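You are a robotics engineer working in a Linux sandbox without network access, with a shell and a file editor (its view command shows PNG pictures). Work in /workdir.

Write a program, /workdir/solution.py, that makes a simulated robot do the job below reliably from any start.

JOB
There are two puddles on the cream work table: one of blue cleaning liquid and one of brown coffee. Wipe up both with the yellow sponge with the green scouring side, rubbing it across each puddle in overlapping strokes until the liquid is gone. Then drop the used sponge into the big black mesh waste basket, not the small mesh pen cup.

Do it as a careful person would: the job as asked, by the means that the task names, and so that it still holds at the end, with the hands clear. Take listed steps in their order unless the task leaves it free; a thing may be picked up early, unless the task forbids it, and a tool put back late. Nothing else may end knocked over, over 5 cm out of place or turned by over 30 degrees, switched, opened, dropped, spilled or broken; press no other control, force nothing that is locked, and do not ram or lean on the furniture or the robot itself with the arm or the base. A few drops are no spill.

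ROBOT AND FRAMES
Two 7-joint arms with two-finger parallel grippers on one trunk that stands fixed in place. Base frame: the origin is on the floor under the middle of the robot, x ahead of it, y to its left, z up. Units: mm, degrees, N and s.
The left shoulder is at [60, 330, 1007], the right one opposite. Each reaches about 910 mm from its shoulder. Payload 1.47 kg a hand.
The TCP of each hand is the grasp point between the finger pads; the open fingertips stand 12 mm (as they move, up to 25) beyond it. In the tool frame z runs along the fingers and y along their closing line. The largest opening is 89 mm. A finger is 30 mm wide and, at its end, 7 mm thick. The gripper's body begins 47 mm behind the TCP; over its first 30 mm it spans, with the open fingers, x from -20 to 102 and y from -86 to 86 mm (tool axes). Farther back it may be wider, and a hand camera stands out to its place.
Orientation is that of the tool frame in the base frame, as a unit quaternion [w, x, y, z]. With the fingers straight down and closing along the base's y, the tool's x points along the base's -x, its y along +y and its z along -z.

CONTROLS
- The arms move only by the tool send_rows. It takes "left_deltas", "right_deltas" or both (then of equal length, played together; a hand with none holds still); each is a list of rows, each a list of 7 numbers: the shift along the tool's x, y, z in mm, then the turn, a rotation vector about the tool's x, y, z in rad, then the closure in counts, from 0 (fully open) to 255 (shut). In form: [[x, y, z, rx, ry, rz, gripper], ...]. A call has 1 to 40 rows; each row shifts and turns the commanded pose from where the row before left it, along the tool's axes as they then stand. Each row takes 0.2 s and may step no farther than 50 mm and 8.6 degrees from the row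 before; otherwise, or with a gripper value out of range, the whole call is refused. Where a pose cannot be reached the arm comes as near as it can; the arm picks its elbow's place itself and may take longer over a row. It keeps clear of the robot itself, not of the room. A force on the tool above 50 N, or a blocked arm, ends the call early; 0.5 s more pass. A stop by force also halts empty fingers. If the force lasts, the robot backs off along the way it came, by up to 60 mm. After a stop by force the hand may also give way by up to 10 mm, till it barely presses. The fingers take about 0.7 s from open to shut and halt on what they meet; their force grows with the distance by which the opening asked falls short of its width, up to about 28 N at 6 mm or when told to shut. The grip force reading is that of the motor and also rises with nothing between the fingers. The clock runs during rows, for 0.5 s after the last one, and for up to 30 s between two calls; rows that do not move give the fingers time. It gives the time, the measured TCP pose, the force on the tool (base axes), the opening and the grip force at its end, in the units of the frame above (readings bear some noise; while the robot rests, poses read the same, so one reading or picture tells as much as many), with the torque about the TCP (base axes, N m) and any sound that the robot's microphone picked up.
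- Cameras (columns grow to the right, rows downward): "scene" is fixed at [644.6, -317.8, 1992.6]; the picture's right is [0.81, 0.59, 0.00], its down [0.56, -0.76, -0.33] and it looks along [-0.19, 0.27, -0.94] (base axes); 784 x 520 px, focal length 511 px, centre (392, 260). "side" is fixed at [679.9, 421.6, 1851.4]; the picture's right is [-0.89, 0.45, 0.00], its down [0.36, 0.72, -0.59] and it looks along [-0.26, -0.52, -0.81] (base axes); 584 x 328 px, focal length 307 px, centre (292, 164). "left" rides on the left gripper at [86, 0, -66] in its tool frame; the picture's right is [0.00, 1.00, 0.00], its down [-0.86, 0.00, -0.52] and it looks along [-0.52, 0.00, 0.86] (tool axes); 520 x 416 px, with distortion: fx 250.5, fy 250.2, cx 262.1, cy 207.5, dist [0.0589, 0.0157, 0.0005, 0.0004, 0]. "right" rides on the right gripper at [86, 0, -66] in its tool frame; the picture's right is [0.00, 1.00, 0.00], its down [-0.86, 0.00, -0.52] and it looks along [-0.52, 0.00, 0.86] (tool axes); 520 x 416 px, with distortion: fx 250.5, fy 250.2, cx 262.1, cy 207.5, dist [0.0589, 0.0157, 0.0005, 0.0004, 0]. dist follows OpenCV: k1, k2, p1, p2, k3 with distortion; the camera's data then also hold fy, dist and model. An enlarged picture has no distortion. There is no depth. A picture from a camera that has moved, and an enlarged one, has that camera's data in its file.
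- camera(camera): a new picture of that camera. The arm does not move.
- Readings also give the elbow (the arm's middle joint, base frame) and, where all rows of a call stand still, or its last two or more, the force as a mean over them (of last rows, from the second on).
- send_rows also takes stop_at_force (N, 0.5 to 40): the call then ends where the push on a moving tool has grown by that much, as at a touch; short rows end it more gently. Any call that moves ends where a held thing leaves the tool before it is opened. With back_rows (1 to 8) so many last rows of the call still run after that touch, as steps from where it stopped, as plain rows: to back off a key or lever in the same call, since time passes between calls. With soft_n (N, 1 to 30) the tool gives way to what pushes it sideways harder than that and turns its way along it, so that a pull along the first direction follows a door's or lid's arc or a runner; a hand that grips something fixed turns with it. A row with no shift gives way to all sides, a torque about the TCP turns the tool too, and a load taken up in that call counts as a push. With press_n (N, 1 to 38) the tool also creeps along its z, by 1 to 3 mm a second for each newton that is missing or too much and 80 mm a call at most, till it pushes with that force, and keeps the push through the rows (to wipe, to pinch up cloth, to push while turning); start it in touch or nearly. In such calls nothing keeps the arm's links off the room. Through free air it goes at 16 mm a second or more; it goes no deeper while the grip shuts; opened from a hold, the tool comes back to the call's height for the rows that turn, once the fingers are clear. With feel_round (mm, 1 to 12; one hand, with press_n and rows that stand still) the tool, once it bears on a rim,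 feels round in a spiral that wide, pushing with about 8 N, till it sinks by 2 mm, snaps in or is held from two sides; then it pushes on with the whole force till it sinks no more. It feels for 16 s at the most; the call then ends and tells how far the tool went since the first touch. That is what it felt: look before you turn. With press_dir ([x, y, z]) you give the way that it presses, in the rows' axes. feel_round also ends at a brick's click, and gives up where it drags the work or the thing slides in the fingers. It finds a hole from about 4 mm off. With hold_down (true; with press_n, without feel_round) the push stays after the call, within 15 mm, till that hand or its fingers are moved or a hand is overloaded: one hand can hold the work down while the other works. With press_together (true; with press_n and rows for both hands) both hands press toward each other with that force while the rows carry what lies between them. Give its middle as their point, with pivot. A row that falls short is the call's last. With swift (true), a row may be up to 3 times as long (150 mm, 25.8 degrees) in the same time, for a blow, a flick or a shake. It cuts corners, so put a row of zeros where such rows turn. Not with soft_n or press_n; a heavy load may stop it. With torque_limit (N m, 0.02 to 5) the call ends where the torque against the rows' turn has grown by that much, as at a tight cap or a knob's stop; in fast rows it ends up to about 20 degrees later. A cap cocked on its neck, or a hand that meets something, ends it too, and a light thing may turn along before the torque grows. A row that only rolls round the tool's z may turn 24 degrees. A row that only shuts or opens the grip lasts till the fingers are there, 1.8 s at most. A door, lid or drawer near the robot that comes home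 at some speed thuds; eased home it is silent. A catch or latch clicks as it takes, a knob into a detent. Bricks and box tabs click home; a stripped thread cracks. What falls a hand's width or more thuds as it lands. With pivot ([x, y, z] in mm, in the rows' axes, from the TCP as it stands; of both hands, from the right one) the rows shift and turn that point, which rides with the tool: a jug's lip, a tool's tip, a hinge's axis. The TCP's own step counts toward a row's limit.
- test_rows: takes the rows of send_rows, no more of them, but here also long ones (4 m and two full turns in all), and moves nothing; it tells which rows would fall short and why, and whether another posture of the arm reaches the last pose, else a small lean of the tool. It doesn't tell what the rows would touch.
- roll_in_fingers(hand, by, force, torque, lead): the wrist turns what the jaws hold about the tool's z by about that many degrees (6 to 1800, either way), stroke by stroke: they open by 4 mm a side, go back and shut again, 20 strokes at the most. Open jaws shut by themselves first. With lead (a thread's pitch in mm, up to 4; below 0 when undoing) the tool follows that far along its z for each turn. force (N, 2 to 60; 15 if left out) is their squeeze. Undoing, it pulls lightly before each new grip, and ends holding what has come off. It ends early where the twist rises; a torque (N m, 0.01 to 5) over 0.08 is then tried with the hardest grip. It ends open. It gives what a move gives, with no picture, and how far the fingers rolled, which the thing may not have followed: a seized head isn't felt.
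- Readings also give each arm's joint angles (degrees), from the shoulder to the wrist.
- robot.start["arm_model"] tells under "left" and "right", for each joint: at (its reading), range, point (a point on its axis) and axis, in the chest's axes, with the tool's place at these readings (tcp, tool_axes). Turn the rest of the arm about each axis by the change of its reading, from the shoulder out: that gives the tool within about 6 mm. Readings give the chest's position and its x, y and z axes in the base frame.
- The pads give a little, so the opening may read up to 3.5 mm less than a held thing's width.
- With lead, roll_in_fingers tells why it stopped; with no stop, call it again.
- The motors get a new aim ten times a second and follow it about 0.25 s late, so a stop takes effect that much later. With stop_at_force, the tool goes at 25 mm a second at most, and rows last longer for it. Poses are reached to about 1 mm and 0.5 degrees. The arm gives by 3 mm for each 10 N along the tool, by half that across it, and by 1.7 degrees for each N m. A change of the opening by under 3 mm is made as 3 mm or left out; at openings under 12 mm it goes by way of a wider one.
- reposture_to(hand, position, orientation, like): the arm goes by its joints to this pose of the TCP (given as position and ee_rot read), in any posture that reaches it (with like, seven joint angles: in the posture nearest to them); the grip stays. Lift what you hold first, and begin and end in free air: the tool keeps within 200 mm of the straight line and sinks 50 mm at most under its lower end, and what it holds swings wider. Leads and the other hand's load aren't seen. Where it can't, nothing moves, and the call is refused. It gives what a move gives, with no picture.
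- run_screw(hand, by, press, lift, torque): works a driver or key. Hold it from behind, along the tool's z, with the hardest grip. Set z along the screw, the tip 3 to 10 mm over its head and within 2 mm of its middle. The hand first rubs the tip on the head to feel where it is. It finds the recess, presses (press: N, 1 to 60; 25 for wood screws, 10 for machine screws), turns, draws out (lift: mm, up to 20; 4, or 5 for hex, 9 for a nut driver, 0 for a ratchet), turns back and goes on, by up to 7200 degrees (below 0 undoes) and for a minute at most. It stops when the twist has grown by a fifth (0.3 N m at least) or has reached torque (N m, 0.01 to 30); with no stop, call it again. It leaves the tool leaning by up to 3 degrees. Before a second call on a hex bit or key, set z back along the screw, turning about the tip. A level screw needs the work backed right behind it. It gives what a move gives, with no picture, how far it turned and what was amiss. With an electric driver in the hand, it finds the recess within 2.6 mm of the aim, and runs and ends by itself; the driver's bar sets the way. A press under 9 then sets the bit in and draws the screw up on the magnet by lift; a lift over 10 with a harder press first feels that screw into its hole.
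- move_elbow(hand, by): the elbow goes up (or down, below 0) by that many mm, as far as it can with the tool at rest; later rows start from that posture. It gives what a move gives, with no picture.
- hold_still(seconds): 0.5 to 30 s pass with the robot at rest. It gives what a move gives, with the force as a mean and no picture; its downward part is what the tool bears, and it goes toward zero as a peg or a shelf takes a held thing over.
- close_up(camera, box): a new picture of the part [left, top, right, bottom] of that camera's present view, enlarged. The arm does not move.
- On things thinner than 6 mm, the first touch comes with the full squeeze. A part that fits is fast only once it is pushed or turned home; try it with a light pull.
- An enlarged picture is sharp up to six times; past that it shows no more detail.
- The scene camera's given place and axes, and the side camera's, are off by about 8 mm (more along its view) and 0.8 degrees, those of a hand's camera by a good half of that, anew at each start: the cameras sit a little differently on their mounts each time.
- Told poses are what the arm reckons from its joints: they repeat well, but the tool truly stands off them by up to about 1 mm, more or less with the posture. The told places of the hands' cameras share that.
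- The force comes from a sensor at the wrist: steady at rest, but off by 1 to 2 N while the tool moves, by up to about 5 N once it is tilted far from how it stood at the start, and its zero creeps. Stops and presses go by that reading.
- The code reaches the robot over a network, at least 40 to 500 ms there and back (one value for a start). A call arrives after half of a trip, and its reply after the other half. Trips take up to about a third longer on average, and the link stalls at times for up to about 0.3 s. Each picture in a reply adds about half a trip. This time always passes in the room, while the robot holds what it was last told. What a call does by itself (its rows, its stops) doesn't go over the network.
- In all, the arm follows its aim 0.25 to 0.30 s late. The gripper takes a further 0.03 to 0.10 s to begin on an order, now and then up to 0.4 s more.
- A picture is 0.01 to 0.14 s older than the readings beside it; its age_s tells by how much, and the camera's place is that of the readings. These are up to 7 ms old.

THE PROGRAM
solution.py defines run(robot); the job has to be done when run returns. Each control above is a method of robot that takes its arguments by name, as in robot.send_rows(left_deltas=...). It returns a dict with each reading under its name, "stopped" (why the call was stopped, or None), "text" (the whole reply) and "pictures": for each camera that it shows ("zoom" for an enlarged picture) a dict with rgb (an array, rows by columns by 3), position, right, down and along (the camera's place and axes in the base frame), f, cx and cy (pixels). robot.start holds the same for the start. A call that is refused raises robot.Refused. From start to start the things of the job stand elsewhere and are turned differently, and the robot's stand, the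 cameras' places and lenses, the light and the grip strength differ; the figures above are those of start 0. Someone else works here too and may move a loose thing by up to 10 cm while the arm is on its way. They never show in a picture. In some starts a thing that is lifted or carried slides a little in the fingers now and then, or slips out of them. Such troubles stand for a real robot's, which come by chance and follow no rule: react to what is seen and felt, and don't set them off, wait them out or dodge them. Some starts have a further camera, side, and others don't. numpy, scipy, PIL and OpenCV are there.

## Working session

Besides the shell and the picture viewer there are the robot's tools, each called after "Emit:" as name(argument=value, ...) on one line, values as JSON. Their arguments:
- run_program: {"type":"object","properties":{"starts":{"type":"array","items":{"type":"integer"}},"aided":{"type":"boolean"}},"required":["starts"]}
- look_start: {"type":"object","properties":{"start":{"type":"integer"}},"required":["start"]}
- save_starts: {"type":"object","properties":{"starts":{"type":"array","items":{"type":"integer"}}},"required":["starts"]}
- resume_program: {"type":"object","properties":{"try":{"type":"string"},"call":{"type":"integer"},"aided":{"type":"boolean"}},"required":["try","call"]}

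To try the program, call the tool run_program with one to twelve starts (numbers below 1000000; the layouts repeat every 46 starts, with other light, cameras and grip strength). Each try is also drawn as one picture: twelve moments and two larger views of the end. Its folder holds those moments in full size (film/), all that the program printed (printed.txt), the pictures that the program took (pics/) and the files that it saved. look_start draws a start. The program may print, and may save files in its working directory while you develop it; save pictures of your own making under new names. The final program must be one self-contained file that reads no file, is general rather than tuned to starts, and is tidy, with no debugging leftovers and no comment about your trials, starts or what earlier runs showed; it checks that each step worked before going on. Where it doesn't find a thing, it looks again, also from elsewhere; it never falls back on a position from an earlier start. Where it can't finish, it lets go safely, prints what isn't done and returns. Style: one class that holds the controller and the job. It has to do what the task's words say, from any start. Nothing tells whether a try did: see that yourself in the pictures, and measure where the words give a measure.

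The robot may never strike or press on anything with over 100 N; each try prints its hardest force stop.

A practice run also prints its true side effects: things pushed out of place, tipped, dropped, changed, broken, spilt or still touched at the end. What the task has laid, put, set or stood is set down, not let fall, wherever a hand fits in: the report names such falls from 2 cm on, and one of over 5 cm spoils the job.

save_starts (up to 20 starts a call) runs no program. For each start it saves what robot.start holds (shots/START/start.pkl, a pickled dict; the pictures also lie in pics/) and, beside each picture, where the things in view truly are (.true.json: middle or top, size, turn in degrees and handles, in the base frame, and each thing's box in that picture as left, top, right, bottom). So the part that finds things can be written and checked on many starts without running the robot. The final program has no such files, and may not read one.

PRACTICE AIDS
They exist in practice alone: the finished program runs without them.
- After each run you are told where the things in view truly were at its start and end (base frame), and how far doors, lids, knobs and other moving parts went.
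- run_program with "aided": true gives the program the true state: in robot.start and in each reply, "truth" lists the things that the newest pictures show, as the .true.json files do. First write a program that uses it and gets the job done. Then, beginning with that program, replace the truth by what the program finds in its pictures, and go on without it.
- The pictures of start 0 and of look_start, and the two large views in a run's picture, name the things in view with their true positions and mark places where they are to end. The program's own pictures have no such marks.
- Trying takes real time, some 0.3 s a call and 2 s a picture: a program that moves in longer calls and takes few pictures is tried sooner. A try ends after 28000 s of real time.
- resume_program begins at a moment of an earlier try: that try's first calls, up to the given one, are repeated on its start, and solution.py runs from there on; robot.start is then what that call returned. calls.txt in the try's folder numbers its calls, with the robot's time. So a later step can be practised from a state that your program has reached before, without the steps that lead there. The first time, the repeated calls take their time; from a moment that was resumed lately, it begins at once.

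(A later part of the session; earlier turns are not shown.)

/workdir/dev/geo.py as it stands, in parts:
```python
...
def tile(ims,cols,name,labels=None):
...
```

View /workdir/view/a.png

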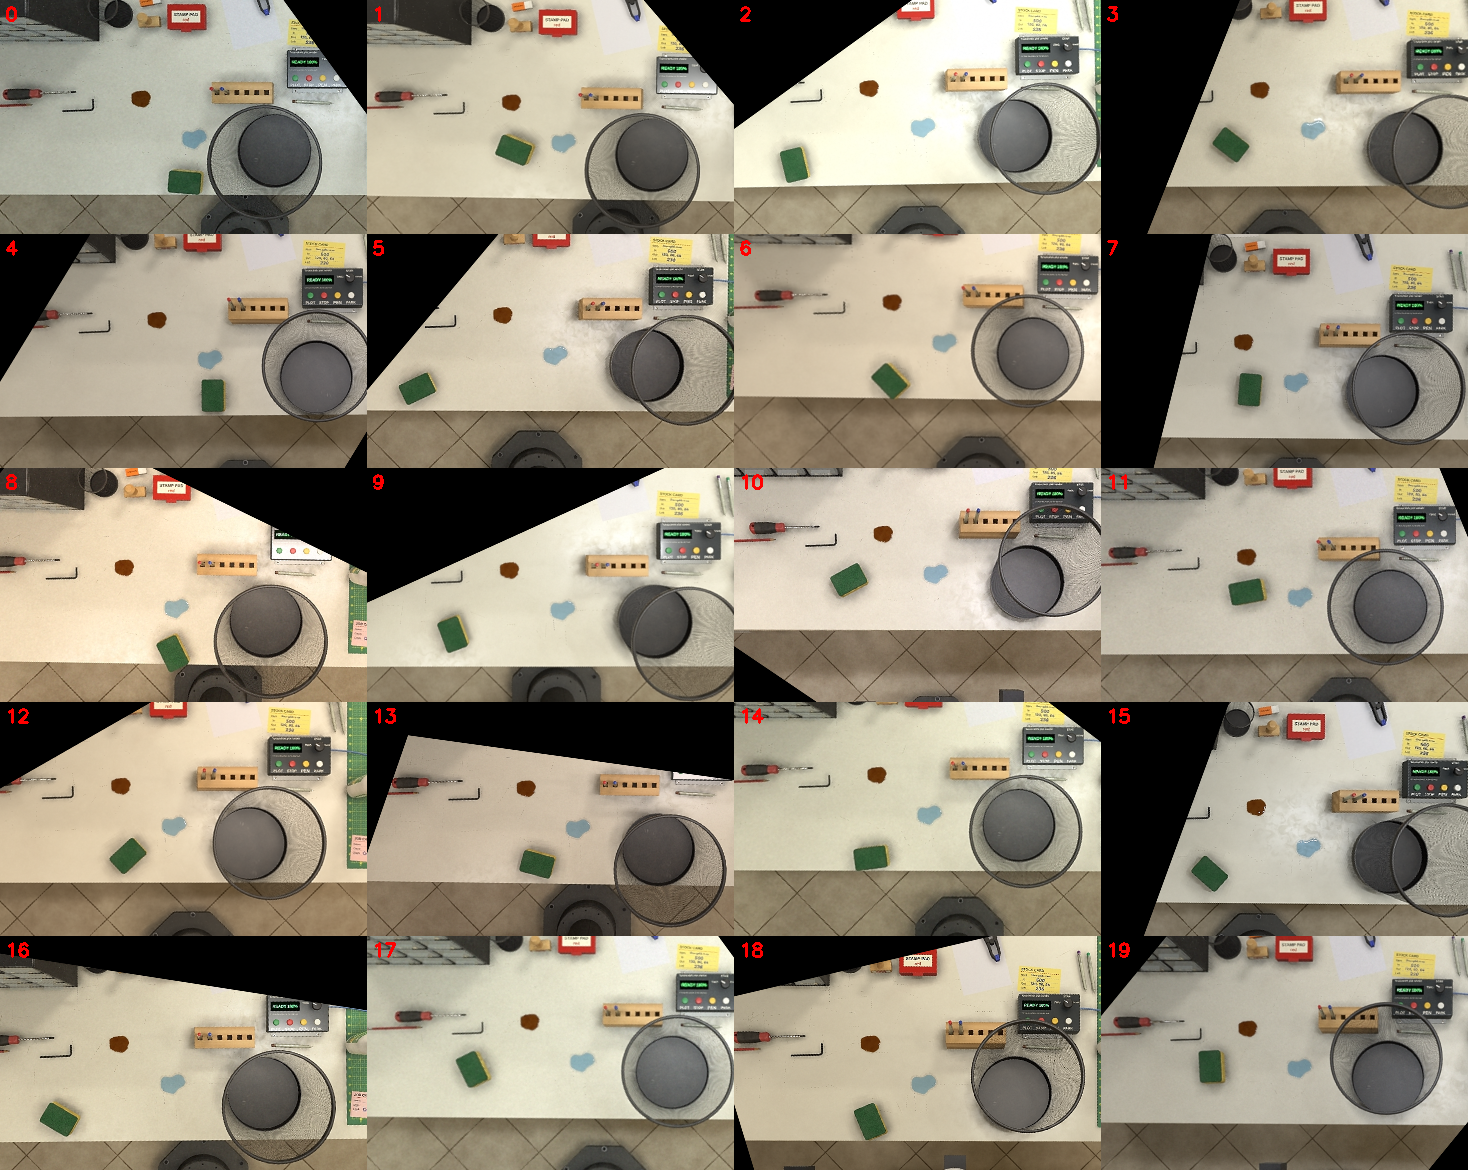

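View /workdir/view/b.png

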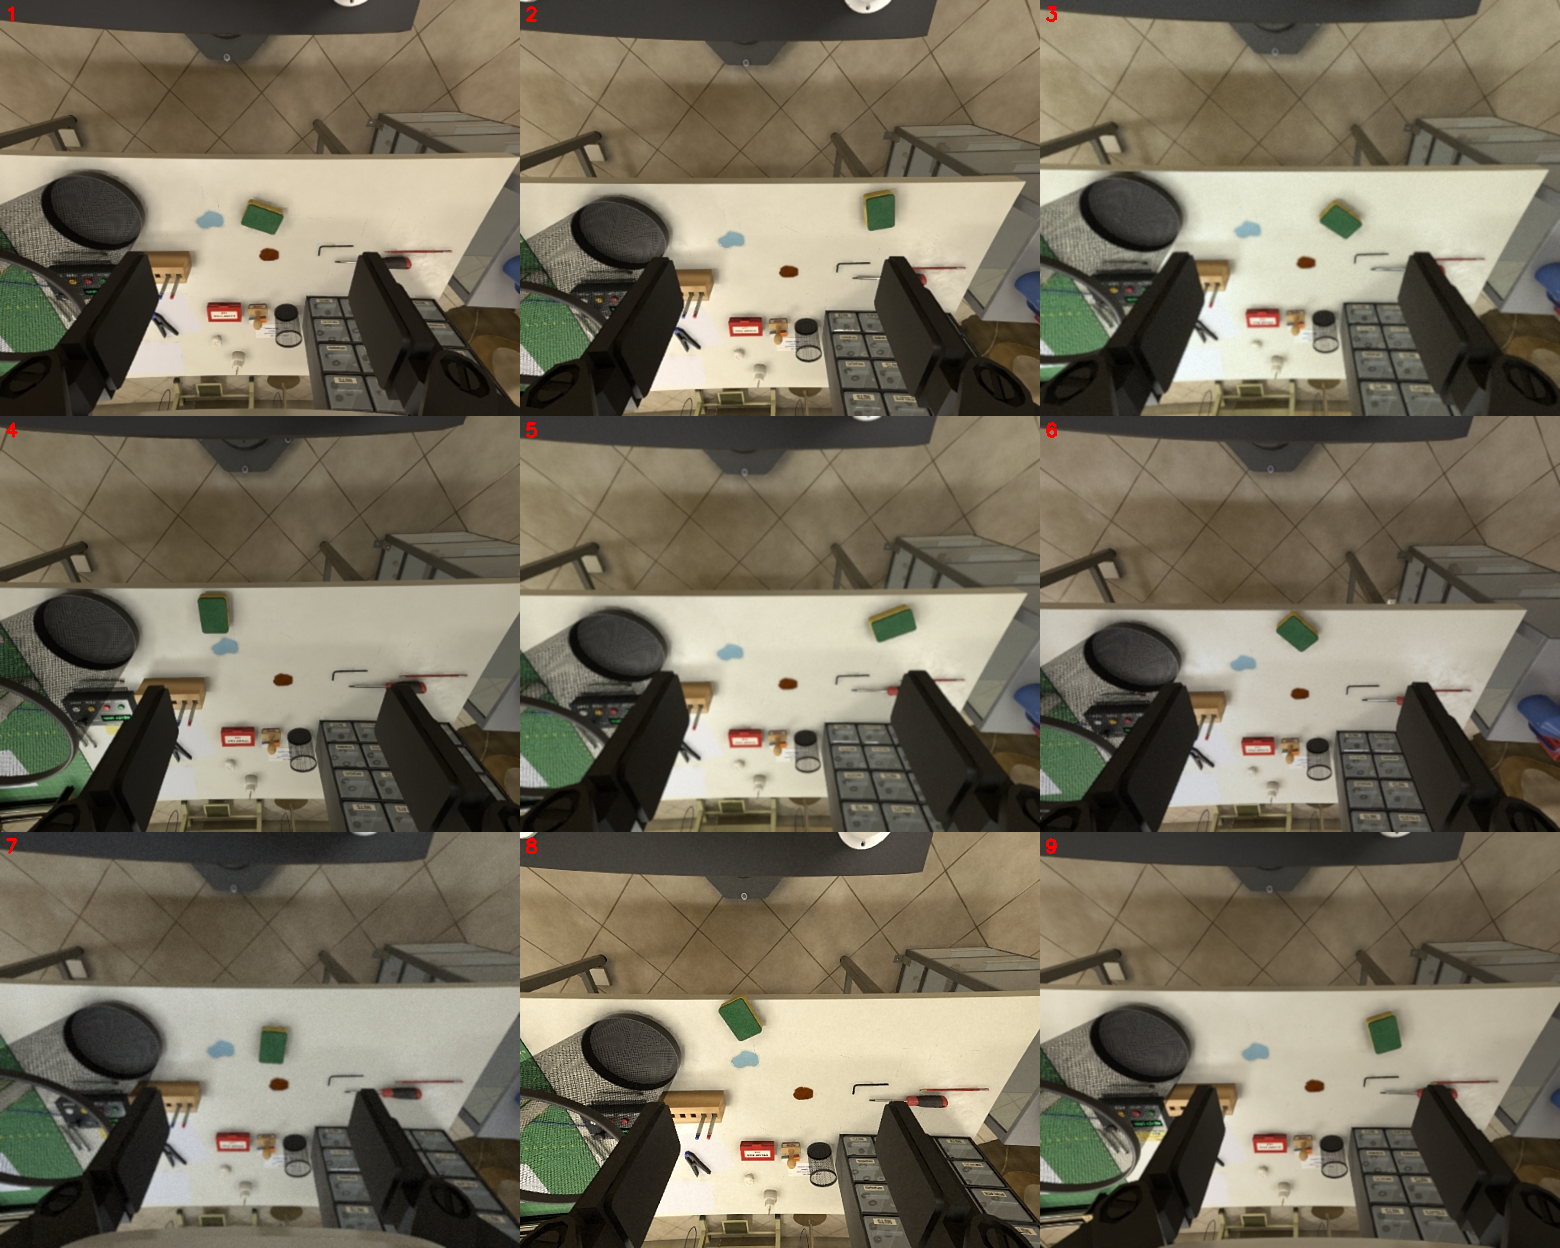

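```bash
cd /workdir; cat > dev/base.py <<'E'
import numpy as np, cv2, pickle
from scipy.spatial.transform import Rotation as Rot
def project(c,P):
    d=np.asarray(P,float)-c['position']
    z=d@np.asarray(c['along']);x=d@np.asarray(c['right'])/z;y=d@np.asarray(c['down'])/z
    if c.get('dist') is not None:
        k1,k2,p1,p2,k3=c['dist'];r2=x*x+y*y;g=1+k1*r2+k2*r2**2+k3*r2**3
        x,y=x*g+2*p1*x*y+p2*(r2+2*x*x),y*g+p1*(r2+2*y*y)+2*p2*x*y
    return np.stack([c['f']*x+c['cx'],c.get('fy',c['f'])*y+c['cy']],-1)
def att(heading,lean):
    h,l=np.radians([heading,lean])
    u=np.array([np.cos(h),np.sin(h),0]);up=np.array([0,0,1.])
    z=u*np.sin(l)-up*np.cos(l);x=u*np.cos(l)+up*np.sin(l)
    return Rot.from_matrix(np.stack([x,np.cross(z,x),z],1))
class B:
    def __init__(s,robot):
        s.r=robot;s.st=robot.start;s.grip={'left':0,'right':0};s.n=0
    def pose(s,h='left'):
        w,x,y,z=s.st[h+'_ee_rot'];return np.array(s.st[h+'_position'],float),Rot.from_quat([x,y,z,w])
    def show(s,tag,h='left'):
        t=s.st
        print(tag,'t',t['clock'],'p',t[h+'_position'],'F',t[h+'_wrist_force'],'T',t[h+'_ft_torque'],'w',t[h+'_grip_width'],'gf',t[h+'_finger_force'],'q',t[h+'_joint angles'],'stop',t['stopped'])
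    def rows(s,h,pts,step=40,turn=8):
        p,R=s.pose(h);rows=[]
        for q,S in pts:
            S=R if S is None else S
            q=np.asarray(q,float)
            rv=(R.inv()*S).as_rotvec()
            n=int(max(1,np.ceil(np.linalg.norm(q-p)/step),np.ceil(np.degrees(np.linalg.norm(rv))/turn)))
            for i in range(n):
                rows.append([*R.inv().apply((q-p)/n),*(rv/n),s.grip[h]]);R=R*Rot.from_rotvec(rv/n)
            p=q
        return [[float(v) for v in r] for r in rows]
    def send(s,h,rows,**k):
        for i in range(0,len(rows),40):
            s.st=s.r.send_rows(**{h+'_deltas':rows[i:i+40]},**k)
            if s.st['stopped']:break
    def move(s,p,R=None,h='left',step=40,**k):
        s.send(h,s.rows(h,[(p,R)],step),**k)
    def close(s,c,h='left'):
        s.grip[h]=c;s.send(h,[[0,0,0,0,0,0,c]]*2)
    def pic(s,cam,tag=''):
        r=s.r.camera(camera=cam);return r['pictures'][cam]
E
cat > dev/e1.py <<'E'
def run(robot):
    b=B(robot)
    print(robot.start['truth'])
    tr=robot.start['truth']
    tr=tr['things'] if isinstance(tr,dict) and 'things' in tr else tr
    sp=[t for t in tr if t['name']=='sponge'][0]
    c=np.array(sp['corners'])[:,:2];e=[c[1]-c[0],c[2]-c[1]];e=max(e,key=np.linalg.norm)
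    ctr=np.array(sp['centre'])
    rad=np.degrees(np.arctan2(ctr[1]-330,ctr[0]-60))
    hd=np.degrees(np.arctan2(e[1],e[0]));hd=rad+(hd-rad+90)%180-90
    print('heading',hd,rad)
    p,R=b.pose('right')
    b.move([300,-420,1380],att(130,0),h='right');b.show('park','right')
    print(b.st['text'])
    b.move([400,200,1200],att(-100,0));b.show('a')
    b.move([520,150,1100],att(-20,25));b.show('b')
    b.pic('left');b.pic('scene');b.pic('side');b.pic('right')
    R=att(hd,25)
    b.move([*ctr[:2],1000],R);b.show('c');b.pic('left')
    b.move([*ctr[:2],920],R);b.show('d');b.pic('left')
    z=R.apply([0,0,1]);tip=np.array([*ctr[:2],847+6.3+12])
    b.move(tip-12*z,R,step=15);b.show('e')
    b.move(tip-12*z-[0,0,20],R,step=2,stop_at_force=3);b.show('touch');print(b.st['text'])
    p,_=b.pose();b.move(p+[0,0,17]-8*z*[1,1,0],R);b.show('up');b.pic('left')
    for cl in (60,80,90,100,110,120,135,150,180):
        b.close(cl);b.show(f'close{cl}')
    b.pic('left');b.pic('side')
    p,_=b.pose();b.move(p+[0,0,40],R);b.show('lift');b.pic('left');print(b.st.get('truth'))
    b.move(p+[0,0,4],R);b.show('down')
    for k in range(12):
        b.send('left',[[*R.inv().apply([0,0,-1.]).tolist(),0,0,0,180],[0,0,0,0,0,0,180],[0,0,0,0,0,0,180]]);b.show(f'push{k}')
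        if abs(b.st['left_wrist_force'][2])>15:break
    print(b.pic('left').keys());print(b.st.get('truth'))
    b.move(p+[0,0,40],R);b.show('lift')
E
cat dev/base.py dev/e1.py > solution.py
```

```text
(no output)
```

Emit:
run_program(starts=[1], aided=true)

```text
start 1: the program ran to its end; ended at 55 s after 43 calls; force stops 0; side effects: sponge is still touched; sponge was laid on the spill, not wiped over it; picture: runs/002_start1/film.png
truly, at the start (base frame, mm): sponge middle [549.0, 157.0, 863.0]; waste paper basket middle [540.0, -250.0, 992.0], turned -90.0 degrees
truly, at the end (base frame, mm): sponge middle [549.0, 159.0, 891.0]; waste paper basket middle [540.0, -250.0, 992.0], turned -90.0 degrees; hex key middle [669.0, 365.0, 849.0], turned -88.0 degrees; red fine liner middle [707.0, -65.0, 917.0], turned -90.0 degrees; blue fine liner middle [707.0, -93.0, 917.0], turned -90.0 degrees; pen stand middle [705.0, -135.0, 879.0], turned -90.0 degrees; rubber stamp middle [915.0, 145.0, 886.0], turned -87.0 degrees; cross screwdriver middle [705.0, 470.0, 862.0], turned -87.0 degrees; ink pad lid middle [928.0, 35.0, 868.0], turned to -0.0 degrees (shut 0.0, open 170.0); ink pad middle [931.0, 35.0, 855.0], turned -90.0 degrees; pen pot middle [940.0, 240.0, 896.0], turned -90.0 degrees; eraser middle [978.0, 145.0, 853.0], turned -80.0 degrees; third right small parts cabinet drawer middle [935.0, 354.0, 949.0], slid to 0.0 (shut 0.0, open 125.0); bottom right small parts cabinet drawer middle [935.0, 354.0, 876.0], slid to 0.0 (shut 0.0, open 125.0)
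truly, parts that move: ink pad lid turns from 0 (shut) to 170 (open) degrees: -0 at the start, -0 to -0 on the way, -0 at the end; second right small parts cabinet drawer slides from 0 (shut) to 125 (open) mm: 0 at the start, 0 to 0 on the way, 0 at the end; third right small parts cabinet drawer slides from 0 (shut) to 125 (open) mm: 0 at the start, 0 to 0 on the way, 0 at the end; top right small parts cabinet drawer slides from 0 (shut) to 125 (open) mm: 0 at the start, 0 to 0 on the way, 0 at the end; bottom right small parts cabinet drawer slides from 0 (shut) to 125 (open) mm: 0 at the start, 0 to 0 on the way, 0 at the end
along', 'f', 'cx', 'cy', 'fy', 'dist', 'model', 'age_s', 'rgb'])
[{'name': 'sponge', 'centre': [552.0, 157.0, 863.0], 'corners': [[597.0, 185.0, 851.0], [537.0, 209.0, 853.0], [507.0, 132.0, 853.0], [565.0, 108.0, 851.0]], 'top_z': 880.0}, {'name': 'waste paper basket', 'centre': [540.0, -250.0, 992.0], 'size': [260.0, 260.0, 290.0], 'yaw': -90.0, 'tilt': 0, 'foot_top_z': [847.0, 1137.0]}, {'name': 'hex key', 'centre': [669.0, 365.0, 849.0], 'size': [95.0, 36.0, 5.0], 'yaw': -88.0, 'tilt': 0, 'foot_top_z': [847.0, 852.0], 'handles': [[654.0, 374.0, 849.0]]}, {'name': 'red fine liner', 'centre': [707.0, -65.0, 917.0], 'size': [11.0, 11.0, 125.0], 'yaw': -90.0, 'tilt': 5, 'foot_top_z': [855.0, 980.0]}, {'name': 'blue fine liner', 'centre': [707.0, -93.0, 917.0], 'size': [11.0, 11.0, 125.0], 'yaw': -90.0, 'tilt': 5, 'foot_top_z': [855.0, 980.0]}, {'name': 'pen stand', 'centre': [705.0, -135.0, 879.0], 'size': [170.0, 60.0, 65.0], 'yaw': -90.0, 'tilt': 0, 'foot_top_z': [847.0, 912.0]}, {'name': 'rubber stamp', 'centre': [915.0, 145.0, 886.0], 'size': [62.0, 30.0, 78.0], 'yaw': -87.0, 'tilt': 0, 'foot_top_z': [847.0, 925.0]}, {'name': 'cross screwdriver',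 'centre': [705.0, 470.0, 862.0], 'size': [204.0, 34.0, 31.0], 'yaw': -87.0, 'tilt': 0, 'foot_top_z': [847.0, 878.0], 'handles': [[702.0, 526.0, 862.0]]}, {'name': 'ink pad lid', 'centre': [928.0, 35.0, 868.0], 'handles': [[888.0, 35.0, 868.0]], 'moves': 'turns', 'axis': [0.0, 1.0, 0.0], 'pivot': [967.0, 35.0, 862.0], 'now': -0.0, 'shut_open': [0.0, 170.0]}, {'name': 'ink pad', 'centre': [931.0, 35.0, 855.0], 'size': [110.0, 75.0, 17.0], 'yaw': -90.0, 'tilt': 0, 'foot_top_z': [847.0, 864.0]}, {'name': 'pen pot', 'centre': [940.0, 240.0, 896.0], 'size': [80.0, 80.0, 98.0], 'yaw': -90.0, 'tilt': 0, 'foot_top_z': [847.0, 945.0]}, {'name': 'eraser', 'centre': [978.0, 145.0, 853.0], 'size': [62.0, 22.0, 12.0], 'yaw': -80.0, 'tilt': 0, 'foot_top_z': [847.0, 859.0]}, {'name': 'bottom right small parts cabinet drawer', 'centre': [935.0, 354.0, 876.0], 'handles': [[852.0, 354.0, 891.0]], 'moves': 'slides', 'axis': [-1.0, 0.0, 0.0], 'now': 0.0, 'shut_open': [0.0, 125.0]}, {'name': 'third right small parts cabinet drawer', 'centre': [935.0, 354.0, 949.0], 'handles': [[852.0, 354.0, 964.0]], 'moves': 'slides', 'axis': [-1.0, 0.0, 0.0], 'now': 0.0, 'shut_open': [0.0, 125.0]}]
lift t 54.5 p [545.0, 149.1, 918.4] F [0.2, 0.0, -1.4] T [0.08, -0.01, 0.02] w 28.7 gf 10.7 q [11.0, 15.8, 21.1, 107.9, -33.0, 66.7, 116.0] stop None
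```

```bash
cd /workdir/runs/002_start1; ls . pics film; grep -v "^\[{" printed.txt | cut -c1-260
```

```text
.:
calls.txt
film
film.png
pics
printed.txt
solution.py

film:
00_0s.png
01_6s.png
02_9s.png
03_14s.png
04_19s.png
05_25s.png
06_31s.png
07_36s.png
08_41s.png
09_46s.png
10_52s.png
11_55s.png

pics:
000_left.json
000_left.png
000_right.json
000_right.png
000_scene.json
000_scene.png
000_side.json
000_side.png
005_left.json
005_left.png
006_scene.json
006_scene.png
007_side.json
007_side.png
008_right.json
008_right.png
010_left.json
010_left.png
013_left.json
013_left.png
018_left.json
018_left.png
030_left.json
030_left.png
031_side.json
031_side.png
034_left.json
034_left.png
051_left.json
051_left.png
heading 68.55226367289464 -19.482925468928492
park t 2.5 p [300.3, -420.2, 1380.6] F [0.5, -0.1, -0.1] T [0.02, 0.07, 0.0] w 88.9 gf 0.1 q [13.2, 0.0, -33.8, 34.1, 0.0, 145.8, -150.6] stop None
clock: 2.5
left_position: [282.1, 151.8, 1328.1]
left_ee_rot: [-0.001, 0.0, 1.0, 0.0]
left_wrist_force: [0.0, 0.3, -0.2]
left_ft_torque: [-0.03, -0.01, -0.01]
left_grip_width: 88.9
left_finger_force: 0.0
left_joint angles: [43.5, -13.1, -3.2, 65.4, -0.9, 127.7, -140.1]
left_elbow: [51.0, 343.2, 1304.1]
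right_position: [300.3, -420.2, 1380.6]
right_ee_rot: [0.001, 0.423, 0.906, 0.001]
right_wrist_force: [0.5, -0.1, -0.1]
right_ft_torque: [0.02, 0.07, 0.0]
right_grip_width: 88.9
right_finger_force: 0.1
right_joint angles: [13.2, 0.0, -33.8, 34.1, 0.0, 145.8, -150.6]
right_elbow: [108.9, -348.9, 1300.2]
right joints allow a turn about the tool's z of: [320.0, -20.0]
chest position: [0.1, 0.0, 1007.0]
chest axes: [[1.0, -0.0001, -0.0001], [0.0001, 1.0, -0.0001], [0.0001, 0.0001, 1.0]]
a t 5.5 p [400.3, 199.7, 1199.9] F [0.0, -0.2, -0.1] T [0.01, -0.01, 0.0] w 88.9 gf 0.2 q [26.7, -16.4, -4.4, 94.9, -1.2, 101.5, -77.7] stop None
b t 8.5 p [520.0, 150.7, 1101.1] F [-0.7, 0.9, -0.7] T [-0.13, -0.14, -0.04] w 88.9 gf 0.1 q [14.4, -16.3, 6.2, 120.7, 1.9, 50.3, -0.2] stop None
c t 12.8 p [548.7, 156.4, 999.6] F [0.2, -0.1, -1.4] T [0.09, -0.01, 0.02] w 88.9 gf 0.0 q [8.4, 11.0, 23.8, 101.2, -30.1, 75.7, 110.1] stop None
d t 14.3 p [549.2, 156.9, 920.1] F [0.3, -0.2, -1.2] T [0.08, 0.0, 0.02] w 88.9 gf 0.1 q [9.0, 15.3, 22.3, 108.5, -33.9, 65.9, 116.0] stop None
e t 15.9 p [546.8, 153.0, 876.1] F [0.4, -0.3, -1.4] T [0.11, 0.03, 0.03] w 88.9 gf 0.0 q [9.9, 19.2, 21.4, 110.5, -36.3, 61.7, 119.4] stop None
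touch t 18.4 p [548.2, 152.5, 864.2] F [0.5, 0.0, -0.6] T [0.08, 0.05, 0.03] w 88.9 gf 0.1 q [10.2, 20.3, 20.9, 111.0, -37.3, 60.0, 120.7] stop stopped in row 9 (left hand): the force on the tool changed by as much as was asked; the commanded pose now lies on 
clock: 18.4
left_position: [548.2, 152.5, 864.2]
left_ee_rot: [-0.121, 0.807, 0.55, 0.178]
left_wrist_force: [0.5, 0.0, -0.6]
left_ft_torque: [0.08, 0.05, 0.03]
left_grip_width: 88.9
left_finger_force: 0.1
left_joint angles: [10.2, 20.3, 20.9, 111.0, -37.3, 60.0, 120.7]
left_elbow: [202.1, 285.0, 1265.0]
right_position: [299.8, -419.6, 1380.2]
right_ee_rot: [0.0, 0.422, 0.907, -0.001]
right_wrist_force: [-0.1, 0.2, -0.1]
right_ft_torque: [-0.04, -0.01, -0.01]
right_grip_width: 88.9
right_finger_force: 0.0
right_joint angles: [13.6, -0.3, -33.4, 34.5, -0.5, 145.7, -150.3]
right_elbow: [108.1, -348.3, 1299.8]
left joints allow a turn about the tool's z of: [310.0, -60.0]
chest position: [0.0, -0.1, 1007.0]
chest axes: [[1.0, 0.0, 0.0], [0.0, 1.0, 0.0], [0.0, 0.0, 1.0]]
stopped in row 9 (left hand): the force on the tool changed by as much as was asked; the commanded pose now lies on the row's line, as far along as the tool got
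up t 19.3 p [546.0, 149.2, 881.1] F [0.4, 0.0, -1.5] T [0.1, 0.01, 0.03] w 88.9 gf 0.0 q [10.4, 18.7, 21.4, 110.4, -35.9, 62.0, 119.5] stop None
close60 t 20.9 p [546.3, 149.2, 881.1] F [0.4, 0.2, -1.4] T [0.05, 0.02, 0.02] w 67.9 gf 0.0 q [10.4, 18.8, 21.4, 110.3, -35.9, 62.0, 119.5] stop None
close80 t 22.3 p [546.2, 149.0, 881.4] F [0.1, -0.3, -0.3] T [0.1, 0.02, 0.03] w 61.6 gf 1.9 q [10.4, 18.7, 21.4, 110.3, -35.9, 62.0, 119.5] stop None
close90 t 23.6 p [546.3, 148.7, 881.6] F [0.2, -0.1, 1.1] T [0.09, 0.04, 0.03] w 57.0 gf 4.2 q [10.4, 18.7, 21.4, 110.2, -35.9, 62.0, 119.5] stop None
close100 t 24.9 p [546.3, 148.8, 882.1] F [0.3, -0.3, 1.1] T [0.12, 0.04, 0.04] w 54.9 gf 4.3 q [10.4, 18.7, 21.4, 110.3, -35.9, 62.0, 119.5] stop None
close110 t 26.8 p [546.1, 148.6, 882.3] F [0.3, -0.1, 1.6] T [0.08, -0.03, 0.01] w 51.4 gf 5.5 q [10.6, 18.8, 21.3, 110.1, -36.1, 62.4, 119.6] stop None
close120 t 28.7 p [546.3, 148.7, 882.7] F [-0.1, -0.3, 2.5] T [0.1, 0.06, 0.05] w 48.3 gf 6.3 q [10.6, 18.6, 21.3, 110.3, -36.2, 62.1, 119.8] stop None
close135 t 30.6 p [546.4, 148.5, 883.4] F [-0.1, -0.2, 2.9] T [0.08, 0.0, 0.01] w 43.8 gf 7.2 q [10.6, 18.6, 21.3, 110.1, -35.9, 62.2, 119.8] stop None
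close150 t 32.5 p [546.4, 147.9, 883.7] F [0.0, -0.1, 3.9] T [0.12, 0.0, 0.02] w 38.8 gf 9.1 q [10.8, 18.6, 21.2, 110.1, -36.3, 62.4, 120.1] stop None
close180 t 34.1 p [546.6, 148.0, 885.4] F [-0.4, -0.4, 5.9] T [0.11, -0.02, 0.02] w 29.7 gf 12.7 q [10.7, 18.6, 21.3, 109.9, -36.0, 62.5, 119.6] stop None
lift t 35.7 p [545.8, 149.0, 921.2] F [0.0, -0.1, -1.5] T [0.1, -0.03, 0.01] w 28.7 gf 11.1 q [10.5, 15.4, 21.7, 108.0, -33.3, 66.4, 116.2] stop None
down t 37.0 p [547.1, 148.0, 890.6] F [-0.2, 0.3, 2.7] T [0.1, 0.02, 0.02] w 28.7 gf 11.3 q [11.1, 18.1, 20.9, 109.6, -35.3, 63.1, 118.9] stop None
push0 t 38.3 p [547.2, 147.8, 889.7] F [-0.3, 0.1, 2.3] T [0.12, 0.03, 0.03] w 29.0 gf 11.9 q [11.1, 18.2, 20.9, 109.5, -35.4, 63.0, 118.9] stop None
push1 t 39.7 p [547.3, 148.1, 888.9] F [-0.4, 0.2, 2.8] T [0.1, 0.01, 0.02] w 29.0 gf 12.3 q [11.1, 18.2, 20.8, 109.6, -35.5, 62.8, 119.0] stop None
push2 t 41.0 p [547.7, 147.7, 888.2] F [-0.7, 0.4, 3.7] T [0.1, 0.02, 0.02] w 29.0 gf 12.5 q [11.1, 18.4, 20.8, 109.5, -35.6, 62.8, 119.1] stop None
push3 t 42.4 p [547.6, 147.9, 887.7] F [-0.6, 0.2, 4.0] T [0.11, 0.03, 0.03] w 29.0 gf 12.6 q [11.1, 18.4, 20.8, 109.7, -35.6, 62.7, 119.2] stop None
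push4 t 43.7 p [547.6, 148.1, 887.3] F [-0.5, 0.0, 4.4] T [0.12, 0.04, 0.03] w 29.0 gf 11.7 q [11.1, 18.4, 20.8, 109.7, -35.6, 62.6, 119.2] stop None
push5 t 45.0 p [547.1, 147.6, 886.4] F [-0.1, 0.6, 5.2] T [0.09, 0.03, 0.03] w 29.0 gf 12.8 q [11.2, 18.4, 20.8, 109.8, -35.7, 62.5, 119.4] stop None
push6 t 46.4 p [547.3, 147.8, 886.1] F [-0.5, 0.2, 5.5] T [0.13, 0.02, 0.03] w 29.0 gf 13.0 q [11.2, 18.5, 20.7, 109.8, -35.7, 62.4, 119.4] stop None
push7 t 47.7 p [547.7, 148.0, 885.5] F [-0.9, 0.5, 6.3] T [0.1, 0.02, 0.02] w 29.7 gf 12.7 q [11.2, 18.6, 20.7, 109.8, -35.8, 62.4, 119.5] stop None
push8 t 49.0 p [547.9, 147.9, 885.0] F [-1.0, 0.5, 6.9] T [0.11, 0.04, 0.03] w 29.7 gf 13.2 q [11.2, 18.7, 20.7, 109.8, -35.9, 62.3, 119.5] stop None
push9 t 50.4 p [547.9, 147.3, 884.7] F [-1.0, 0.8, 7.3] T [0.13, 0.01, 0.02] w 29.7 gf 13.5 q [11.3, 18.7, 20.7, 109.8, -35.9, 62.3, 119.6] stop None
push10 t 51.7 p [548.3, 147.4, 884.2] F [-1.4, 0.7, 8.1] T [0.15, 0.02, 0.02] w 29.7 gf 14.1 q [11.3, 18.8, 20.6, 109.7, -36.0, 62.3, 119.6] stop None
push11 t 53.1 p [548.3, 147.4, 883.8] F [-1.4, 0.6, 8.7] T [0.16, 0.04, 0.02] w 29.7 gf 14.1 q [11.3, 18.8, 20.6, 109.8, -36.0, 62.2, 119.7] stop None
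dict_keys(['position', 'right', 'down', 'along', 'f', 'cx', 'cy', 'fy', 'dist', 'model', 'age_s', 'rgb'])
lift t 54.5 p [545.0, 149.1, 918.4] F [0.2, 0.0, -1.4] T [0.08, -0.01, 0.02] w 28.7 gf 10.7 q [11.0, 15.8, 21.1, 107.9, -33.0, 66.7, 116.0] stop None
```

View /workdir/runs/002_start1/film.png

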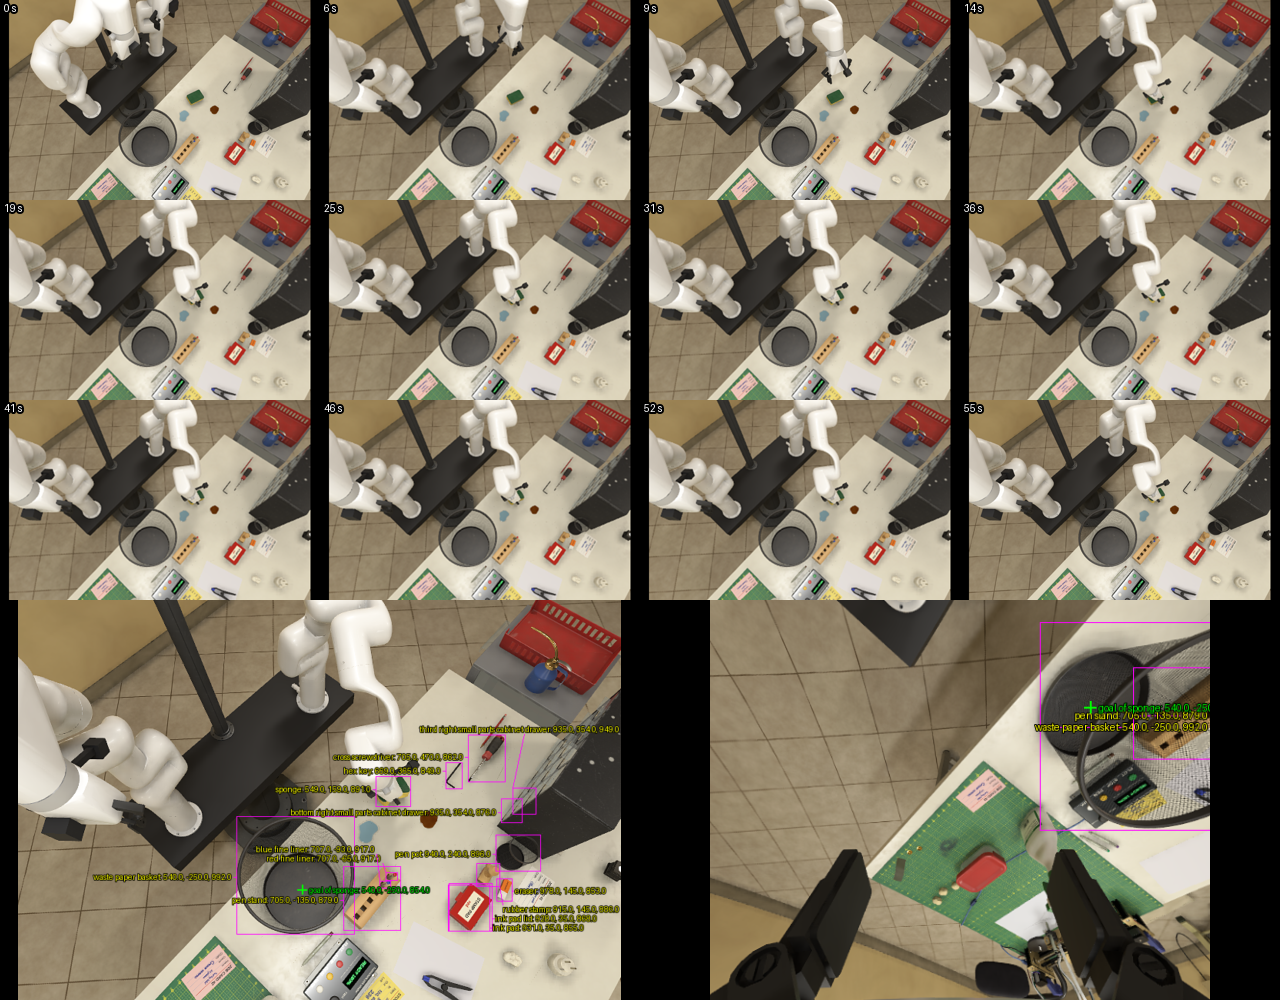

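```bash
cd /workdir; cat > dev/pics.py <<'E'
import sys,glob,cv2,os
from geo import tile
run=sys.argv[1];pats=sys.argv[3:]
fs=sorted(sum([glob.glob(f'/workdir/runs/{run}*/pics/{p}.png') for p in pats],[]))
tile([cv2.imread(f)[:,:,::-1] for f in fs],int(sys.argv[2]),'/workdir/view/a.png',[os.path.basename(f)[:-4] for f in fs])
print(len(fs))
E
cd dev; python3 pics.py 002 3 '0[0-9][1-9]_left' '0[1-9]0_left' '031_side' '008_right'
```

```text
9
```

View /workdir/view/a.png

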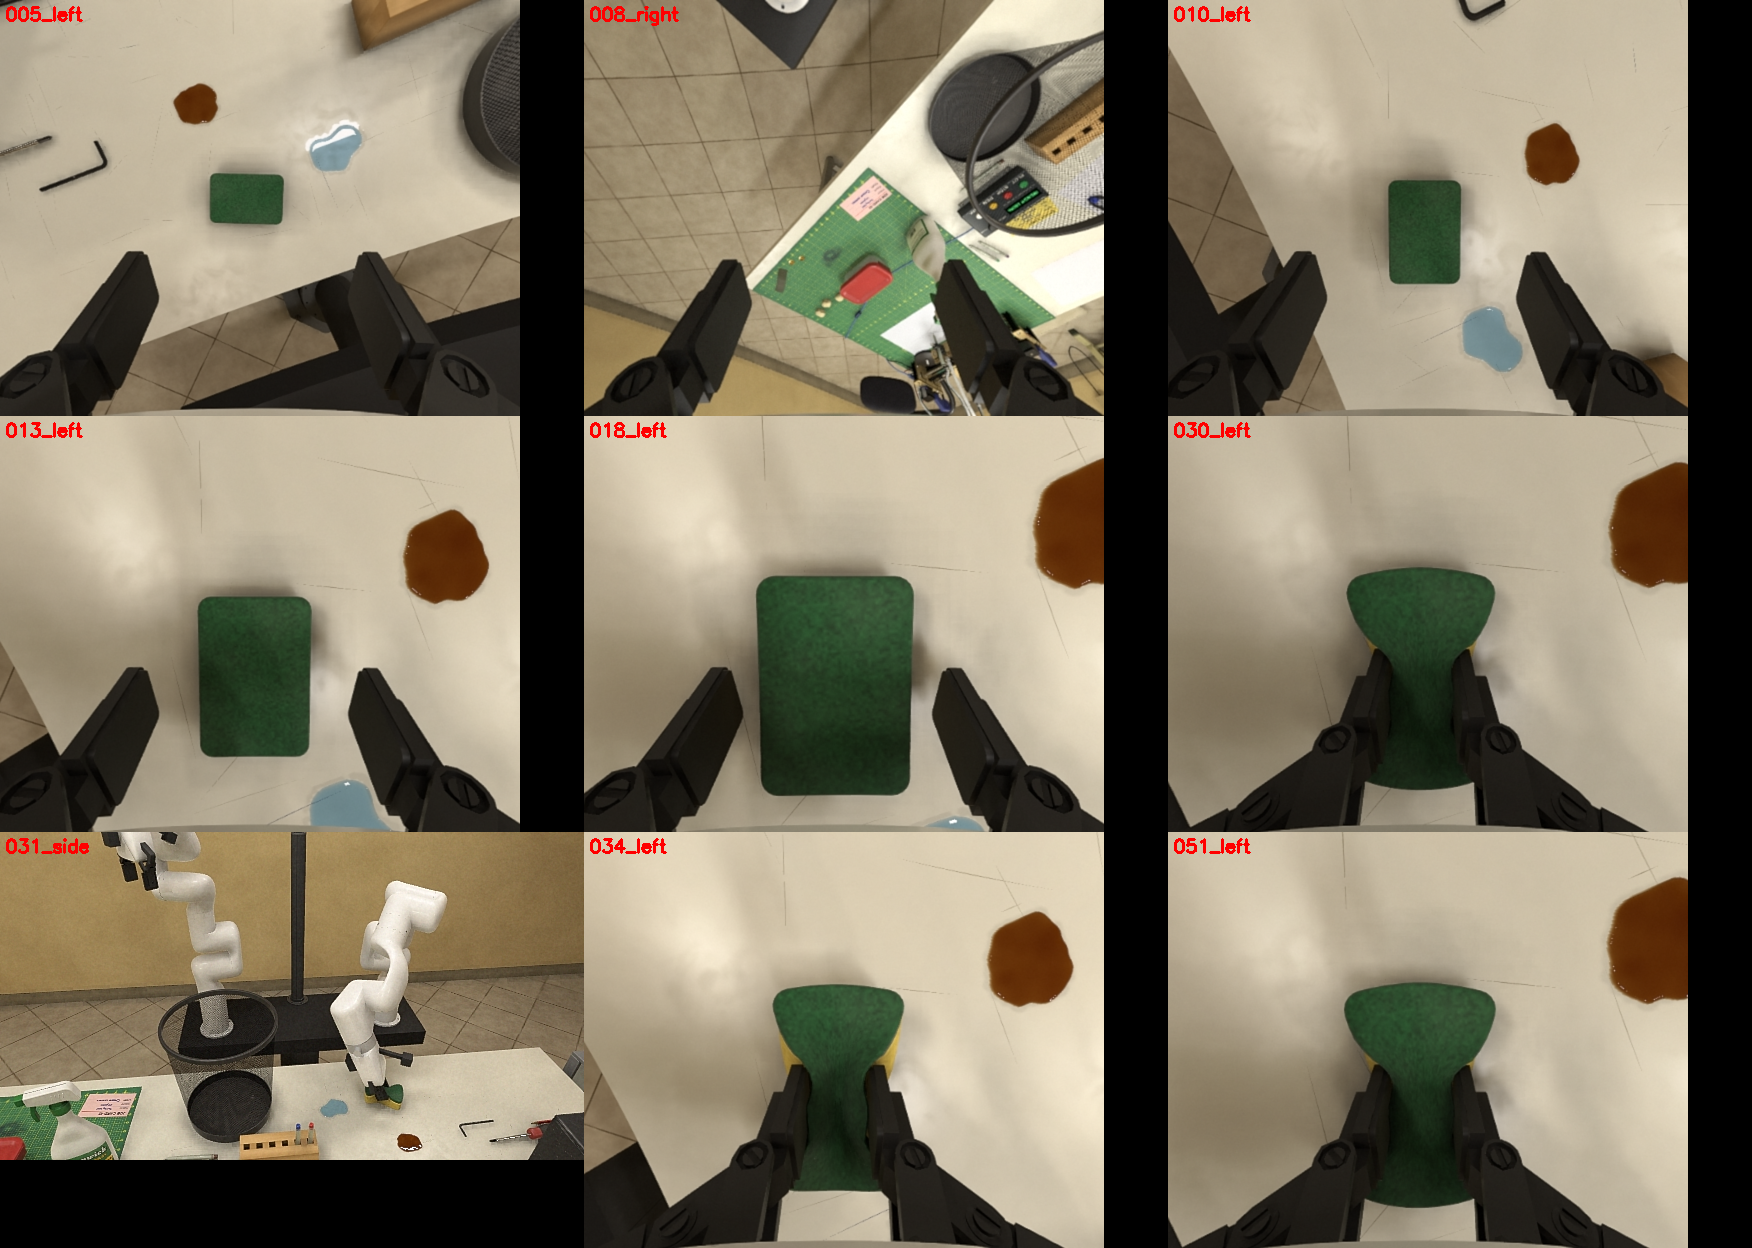

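```bash
cd /workdir; cat > dev/e2.py <<'E'
def run(robot):
    b=B(robot)
    sp=[t for t in robot.start['truth'] if t['name']=='sponge'][0]
    c=np.array(sp['corners'])[:,:2];e=[c[1]-c[0],c[2]-c[1]];e=max(e,key=np.linalg.norm)
    ctr=np.array(sp['centre'])
    rad=np.degrees(np.arctan2(ctr[1]-330,ctr[0]-60))
    hd=np.degrees(np.arctan2(e[1],e[0]));hd=rad+(hd-rad+90)%180-90
    b.move([300,-420,1380],att(200,0),h='right');b.show('park','right')
    b.move([400,200,1200],att(-100,0))
    b.move([520,150,1100],att(-20,25))
    R=att(hd,25);u=np.array([np.cos(np.radians(hd)),np.sin(np.radians(hd)),0])
    b.move([*ctr[:2],1000],R)
    g=np.array([*ctr[:2],882.])-5*u
    b.move(g+[0,0,40],R);b.move(g,R,step=15)
    b.close(140);b.show('grip')
    b.move(g+[0,0,60],R);b.show('lift');b.pic('left')
    for name,pc in (('blue',np.array([571,12,0.])),('brown',np.array([693,167,0.]))):
        hd=-30 if name=='blue' else -15
        R=att(hd,25);u=np.array([np.cos(np.radians(hd)),np.sin(np.radians(hd)),0]);v=np.cross([0,0,1],u)
        dn=R.inv().apply([0,0,-1.]).tolist()
        look=pc-90*u+[0,0,980]
        b.move(look,R);b.show('look');b.pic('left')
        for k,off in enumerate((-20,0,20,0)):
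            a=pc-80*u+v*off
            b.move(a+[0,0,895],R)
            b.move(a+[0,0,870],R,step=3,stop_at_force=2);b.show('touch')
            b.send('left',[[0,0,0,0,0,0,140]]*4,press_n=6,press_dir=dn);b.show('press')
            p,_=b.pose()
            b.move(p+125*u,R,step=12,press_n=6,press_dir=dn);b.show('stroke')
            if k==0: print(b.st['text'][-400:]);b.pic('left')
            p,_=b.pose();b.move(p+[0,0,40],R);b.move(look,R);b.pic('left')
E
cat dev/base.py dev/e2.py > solution.py
```

```text
(no output)
```

Emit:
run_program(starts=[1], aided=true)

```text
start 1: the program ran to its end; ended at 111 s after 71 calls; force stops 0; side effects: sponge is still touched; picture: runs/003_start1/film.png
truly, at the start (base frame, mm): sponge middle [549.0, 157.0, 863.0]; waste paper basket middle [540.0, -250.0, 992.0], turned -90.0 degrees
truly, at the end (base frame, mm): sponge middle [614.0, 189.0, 957.0]; waste paper basket middle [540.0, -250.0, 992.0], turned -90.0 degrees; hex key middle [669.0, 365.0, 849.0], turned -88.0 degrees; red fine liner middle [707.0, -65.0, 917.0], turned -90.0 degrees; blue fine liner middle [707.0, -93.0, 917.0], turned -90.0 degrees; rubber stamp middle [915.0, 145.0, 886.0], turned -87.0 degrees; cross screwdriver middle [705.0, 470.0, 862.0], turned -87.0 degrees; pen pot middle [940.0, 240.0, 896.0], turned -90.0 degrees; pen stand middle [705.0, -135.0, 879.0], turned -90.0 degrees; third right small parts cabinet drawer middle [935.0, 354.0, 949.0], slid to 0.0 (shut 0.0, open 125.0); second right small parts cabinet drawer middle [935.0, 354.0, 1022.0], slid to 0.0 (shut 0.0, open 125.0); ink pad lid middle [928.0, 35.0, 868.0], turned to -0.0 degrees (shut 0.0, open 170.0); ink pad middle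 [931.0, 35.0, 855.0], turned -90.0 degrees; bottom right small parts cabinet drawer middle [935.0, 354.0, 876.0], slid to 0.0 (shut 0.0, open 125.0); top right small parts cabinet drawer middle [935.0, 354.0, 1095.0], slid to 0.0 (shut 0.0, open 125.0); eraser middle [978.0, 145.0, 853.0], turned -80.0 degrees
truly, parts that move: ink pad lid turns from 0 (shut) to 170 (open) degrees: -0 at the start, -0 to -0 on the way, -0 at the end; second right small parts cabinet drawer slides from 0 (shut) to 125 (open) mm: 0 at the start, 0 to 0 on the way, 0 at the end; bottom right small parts cabinet drawer slides from 0 (shut) to 125 (open) mm: 0 at the start, 0 to 0 on the way, 0 at the end; third right small parts cabinet drawer slides from 0 (shut) to 125 (open) mm: 0 at the start, 0 to 0 on the way, 0 at the end; plot key slides from 0 (shut) to 3 (open) mm: -0 at the start, -0 to -0 on the way, -0 at the end; stop key slides from 0 (shut) to 3 (open) mm: -0 at the start, -0 to -0 on the way, -0 at the end; pen key slides from 0 (shut) to 3 (open) mm: -0 at the start, -0 to -0 on the way, -0 at the end; park key slides from 0 (shut) to 3 (open) mm: -0 at the start, -0 to -0 on the way, -0 at the end
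ot
press t 69.8 p [611.4, 167.9, 884.2] F [-1.0, 1.0, 3.3] T [-0.15, -0.12, -0.05] w 42.0 gf 7.7 q [4.8, 13.1, 11.3, 125.7, -9.2, 16.4, 8.6] stop None
stroke t 72.7 p [731.4, 134.9, 881.1] F [-3.8, 1.6, 4.8] T [-0.1, -0.15, -0.03] w 42.3 gf 8.6 q [8.3, 34.4, 9.3, 93.6, -11.1, 27.5, 8.6] stop None

right_wrist_force: [-0.2, 0.0, -0.3]
right_ft_torque: [-0.02, -0.03, 0.0]
right_grip_width: 88.9
right_finger_force: 0.0
right_joint angles: [110.2, -25.6, -43.6, 35.2, -48.7, 156.5, -175.1]
right_elbow: [125.8, -404.1, 1287.9]
left joints allow a turn about the tool's z of: [210.0, -200.0]
chest position: [-0.2, -0.1, 1007.0]
chest axes: [[1.0, 0.0, 0.0002], [0.0, 1.0, 0.0], [-0.0002, 0.0, 1.0]]
touch t 79.7 p [615.6, 187.8, 888.1] F [-0.9, 0.9, -0.3] T [-0.12, -0.18, -0.04] w 41.6 gf 7.0 q [2.6, 12.5, 11.6, 125.8, -5.9, 16.9, 3.6] stop stopped in row 5 (left hand): the force on the tool changed by as much as was asked; the commanded pose now lies on the row's line, as far along as the tool got
press t 81.3 p [615.9, 187.3, 884.1] F [-1.1, 1.2, 3.1] T [-0.14, -0.16, -0.04] w 42.0 gf 8.0 q [2.8, 13.0, 11.3, 126.1, -6.4, 15.8, 4.0] stop None
stroke t 84.2 p [736.5, 155.0, 880.6] F [-4.1, 1.7, 5.4] T [-0.12, -0.14, -0.04] w 42.3 gf 8.2 q [7.1, 34.3, 8.6, 93.8, -9.3, 27.3, 5.4] stop None
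touch t 91.2 p [620.9, 207.1, 887.5] F [-1.0, 1.0, 0.2] T [-0.14, -0.15, -0.05] w 41.6 gf 7.0 q [2.0, 12.6, 10.2, 125.7, -3.3, 16.8, -0.3] stop stopped in row 5 (left hand): the force on the tool changed by as much as was asked; the commanded pose now lies on the row's line, as far along as the tool got
press t 92.7 p [621.5, 207.3, 883.3] F [-1.7, 0.7, 3.5] T [-0.12, -0.15, -0.03] w 42.0 gf 8.4 q [2.0, 13.1, 10.1, 125.9, -3.5, 15.8, -0.2] stop None
stroke t 95.6 p [742.1, 174.9, 880.8] F [-3.8, 1.9, 5.2] T [-0.14, -0.11, -0.05] w 42.3 gf 8.9 q [5.9, 34.4, 7.9, 93.3, -6.2, 27.7, 1.3] stop None
touch t 101.8 p [616.3, 187.9, 887.4] F [-0.4, 0.8, -0.1] T [-0.13, -0.13, -0.05] w 41.6 gf 6.9 q [4.4, 12.5, 9.6, 125.8, -5.0, 16.5, 3.0] stop stopped in row 5 (left hand): the force on the tool changed by as much as was asked; the commanded pose now lies on the row's line, as far along as the tool got
press t 103.3 p [616.9, 187.9, 883.2] F [-1.1, 0.8, 3.6] T [-0.12, -0.14, -0.04] w 42.0 gf 8.1 q [4.6, 13.1, 9.4, 126.1, -5.4, 15.5, 3.3] stop None
stroke t 106.3 p [736.9, 155.2, 880.7] F [-3.7, 2.1, 5.2] T [-0.16, -0.1, -0.06] w 42.3 gf 9.0 q [8.2, 34.4, 7.3, 93.3, -7.7, 27.8, 4.5] stop None
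```

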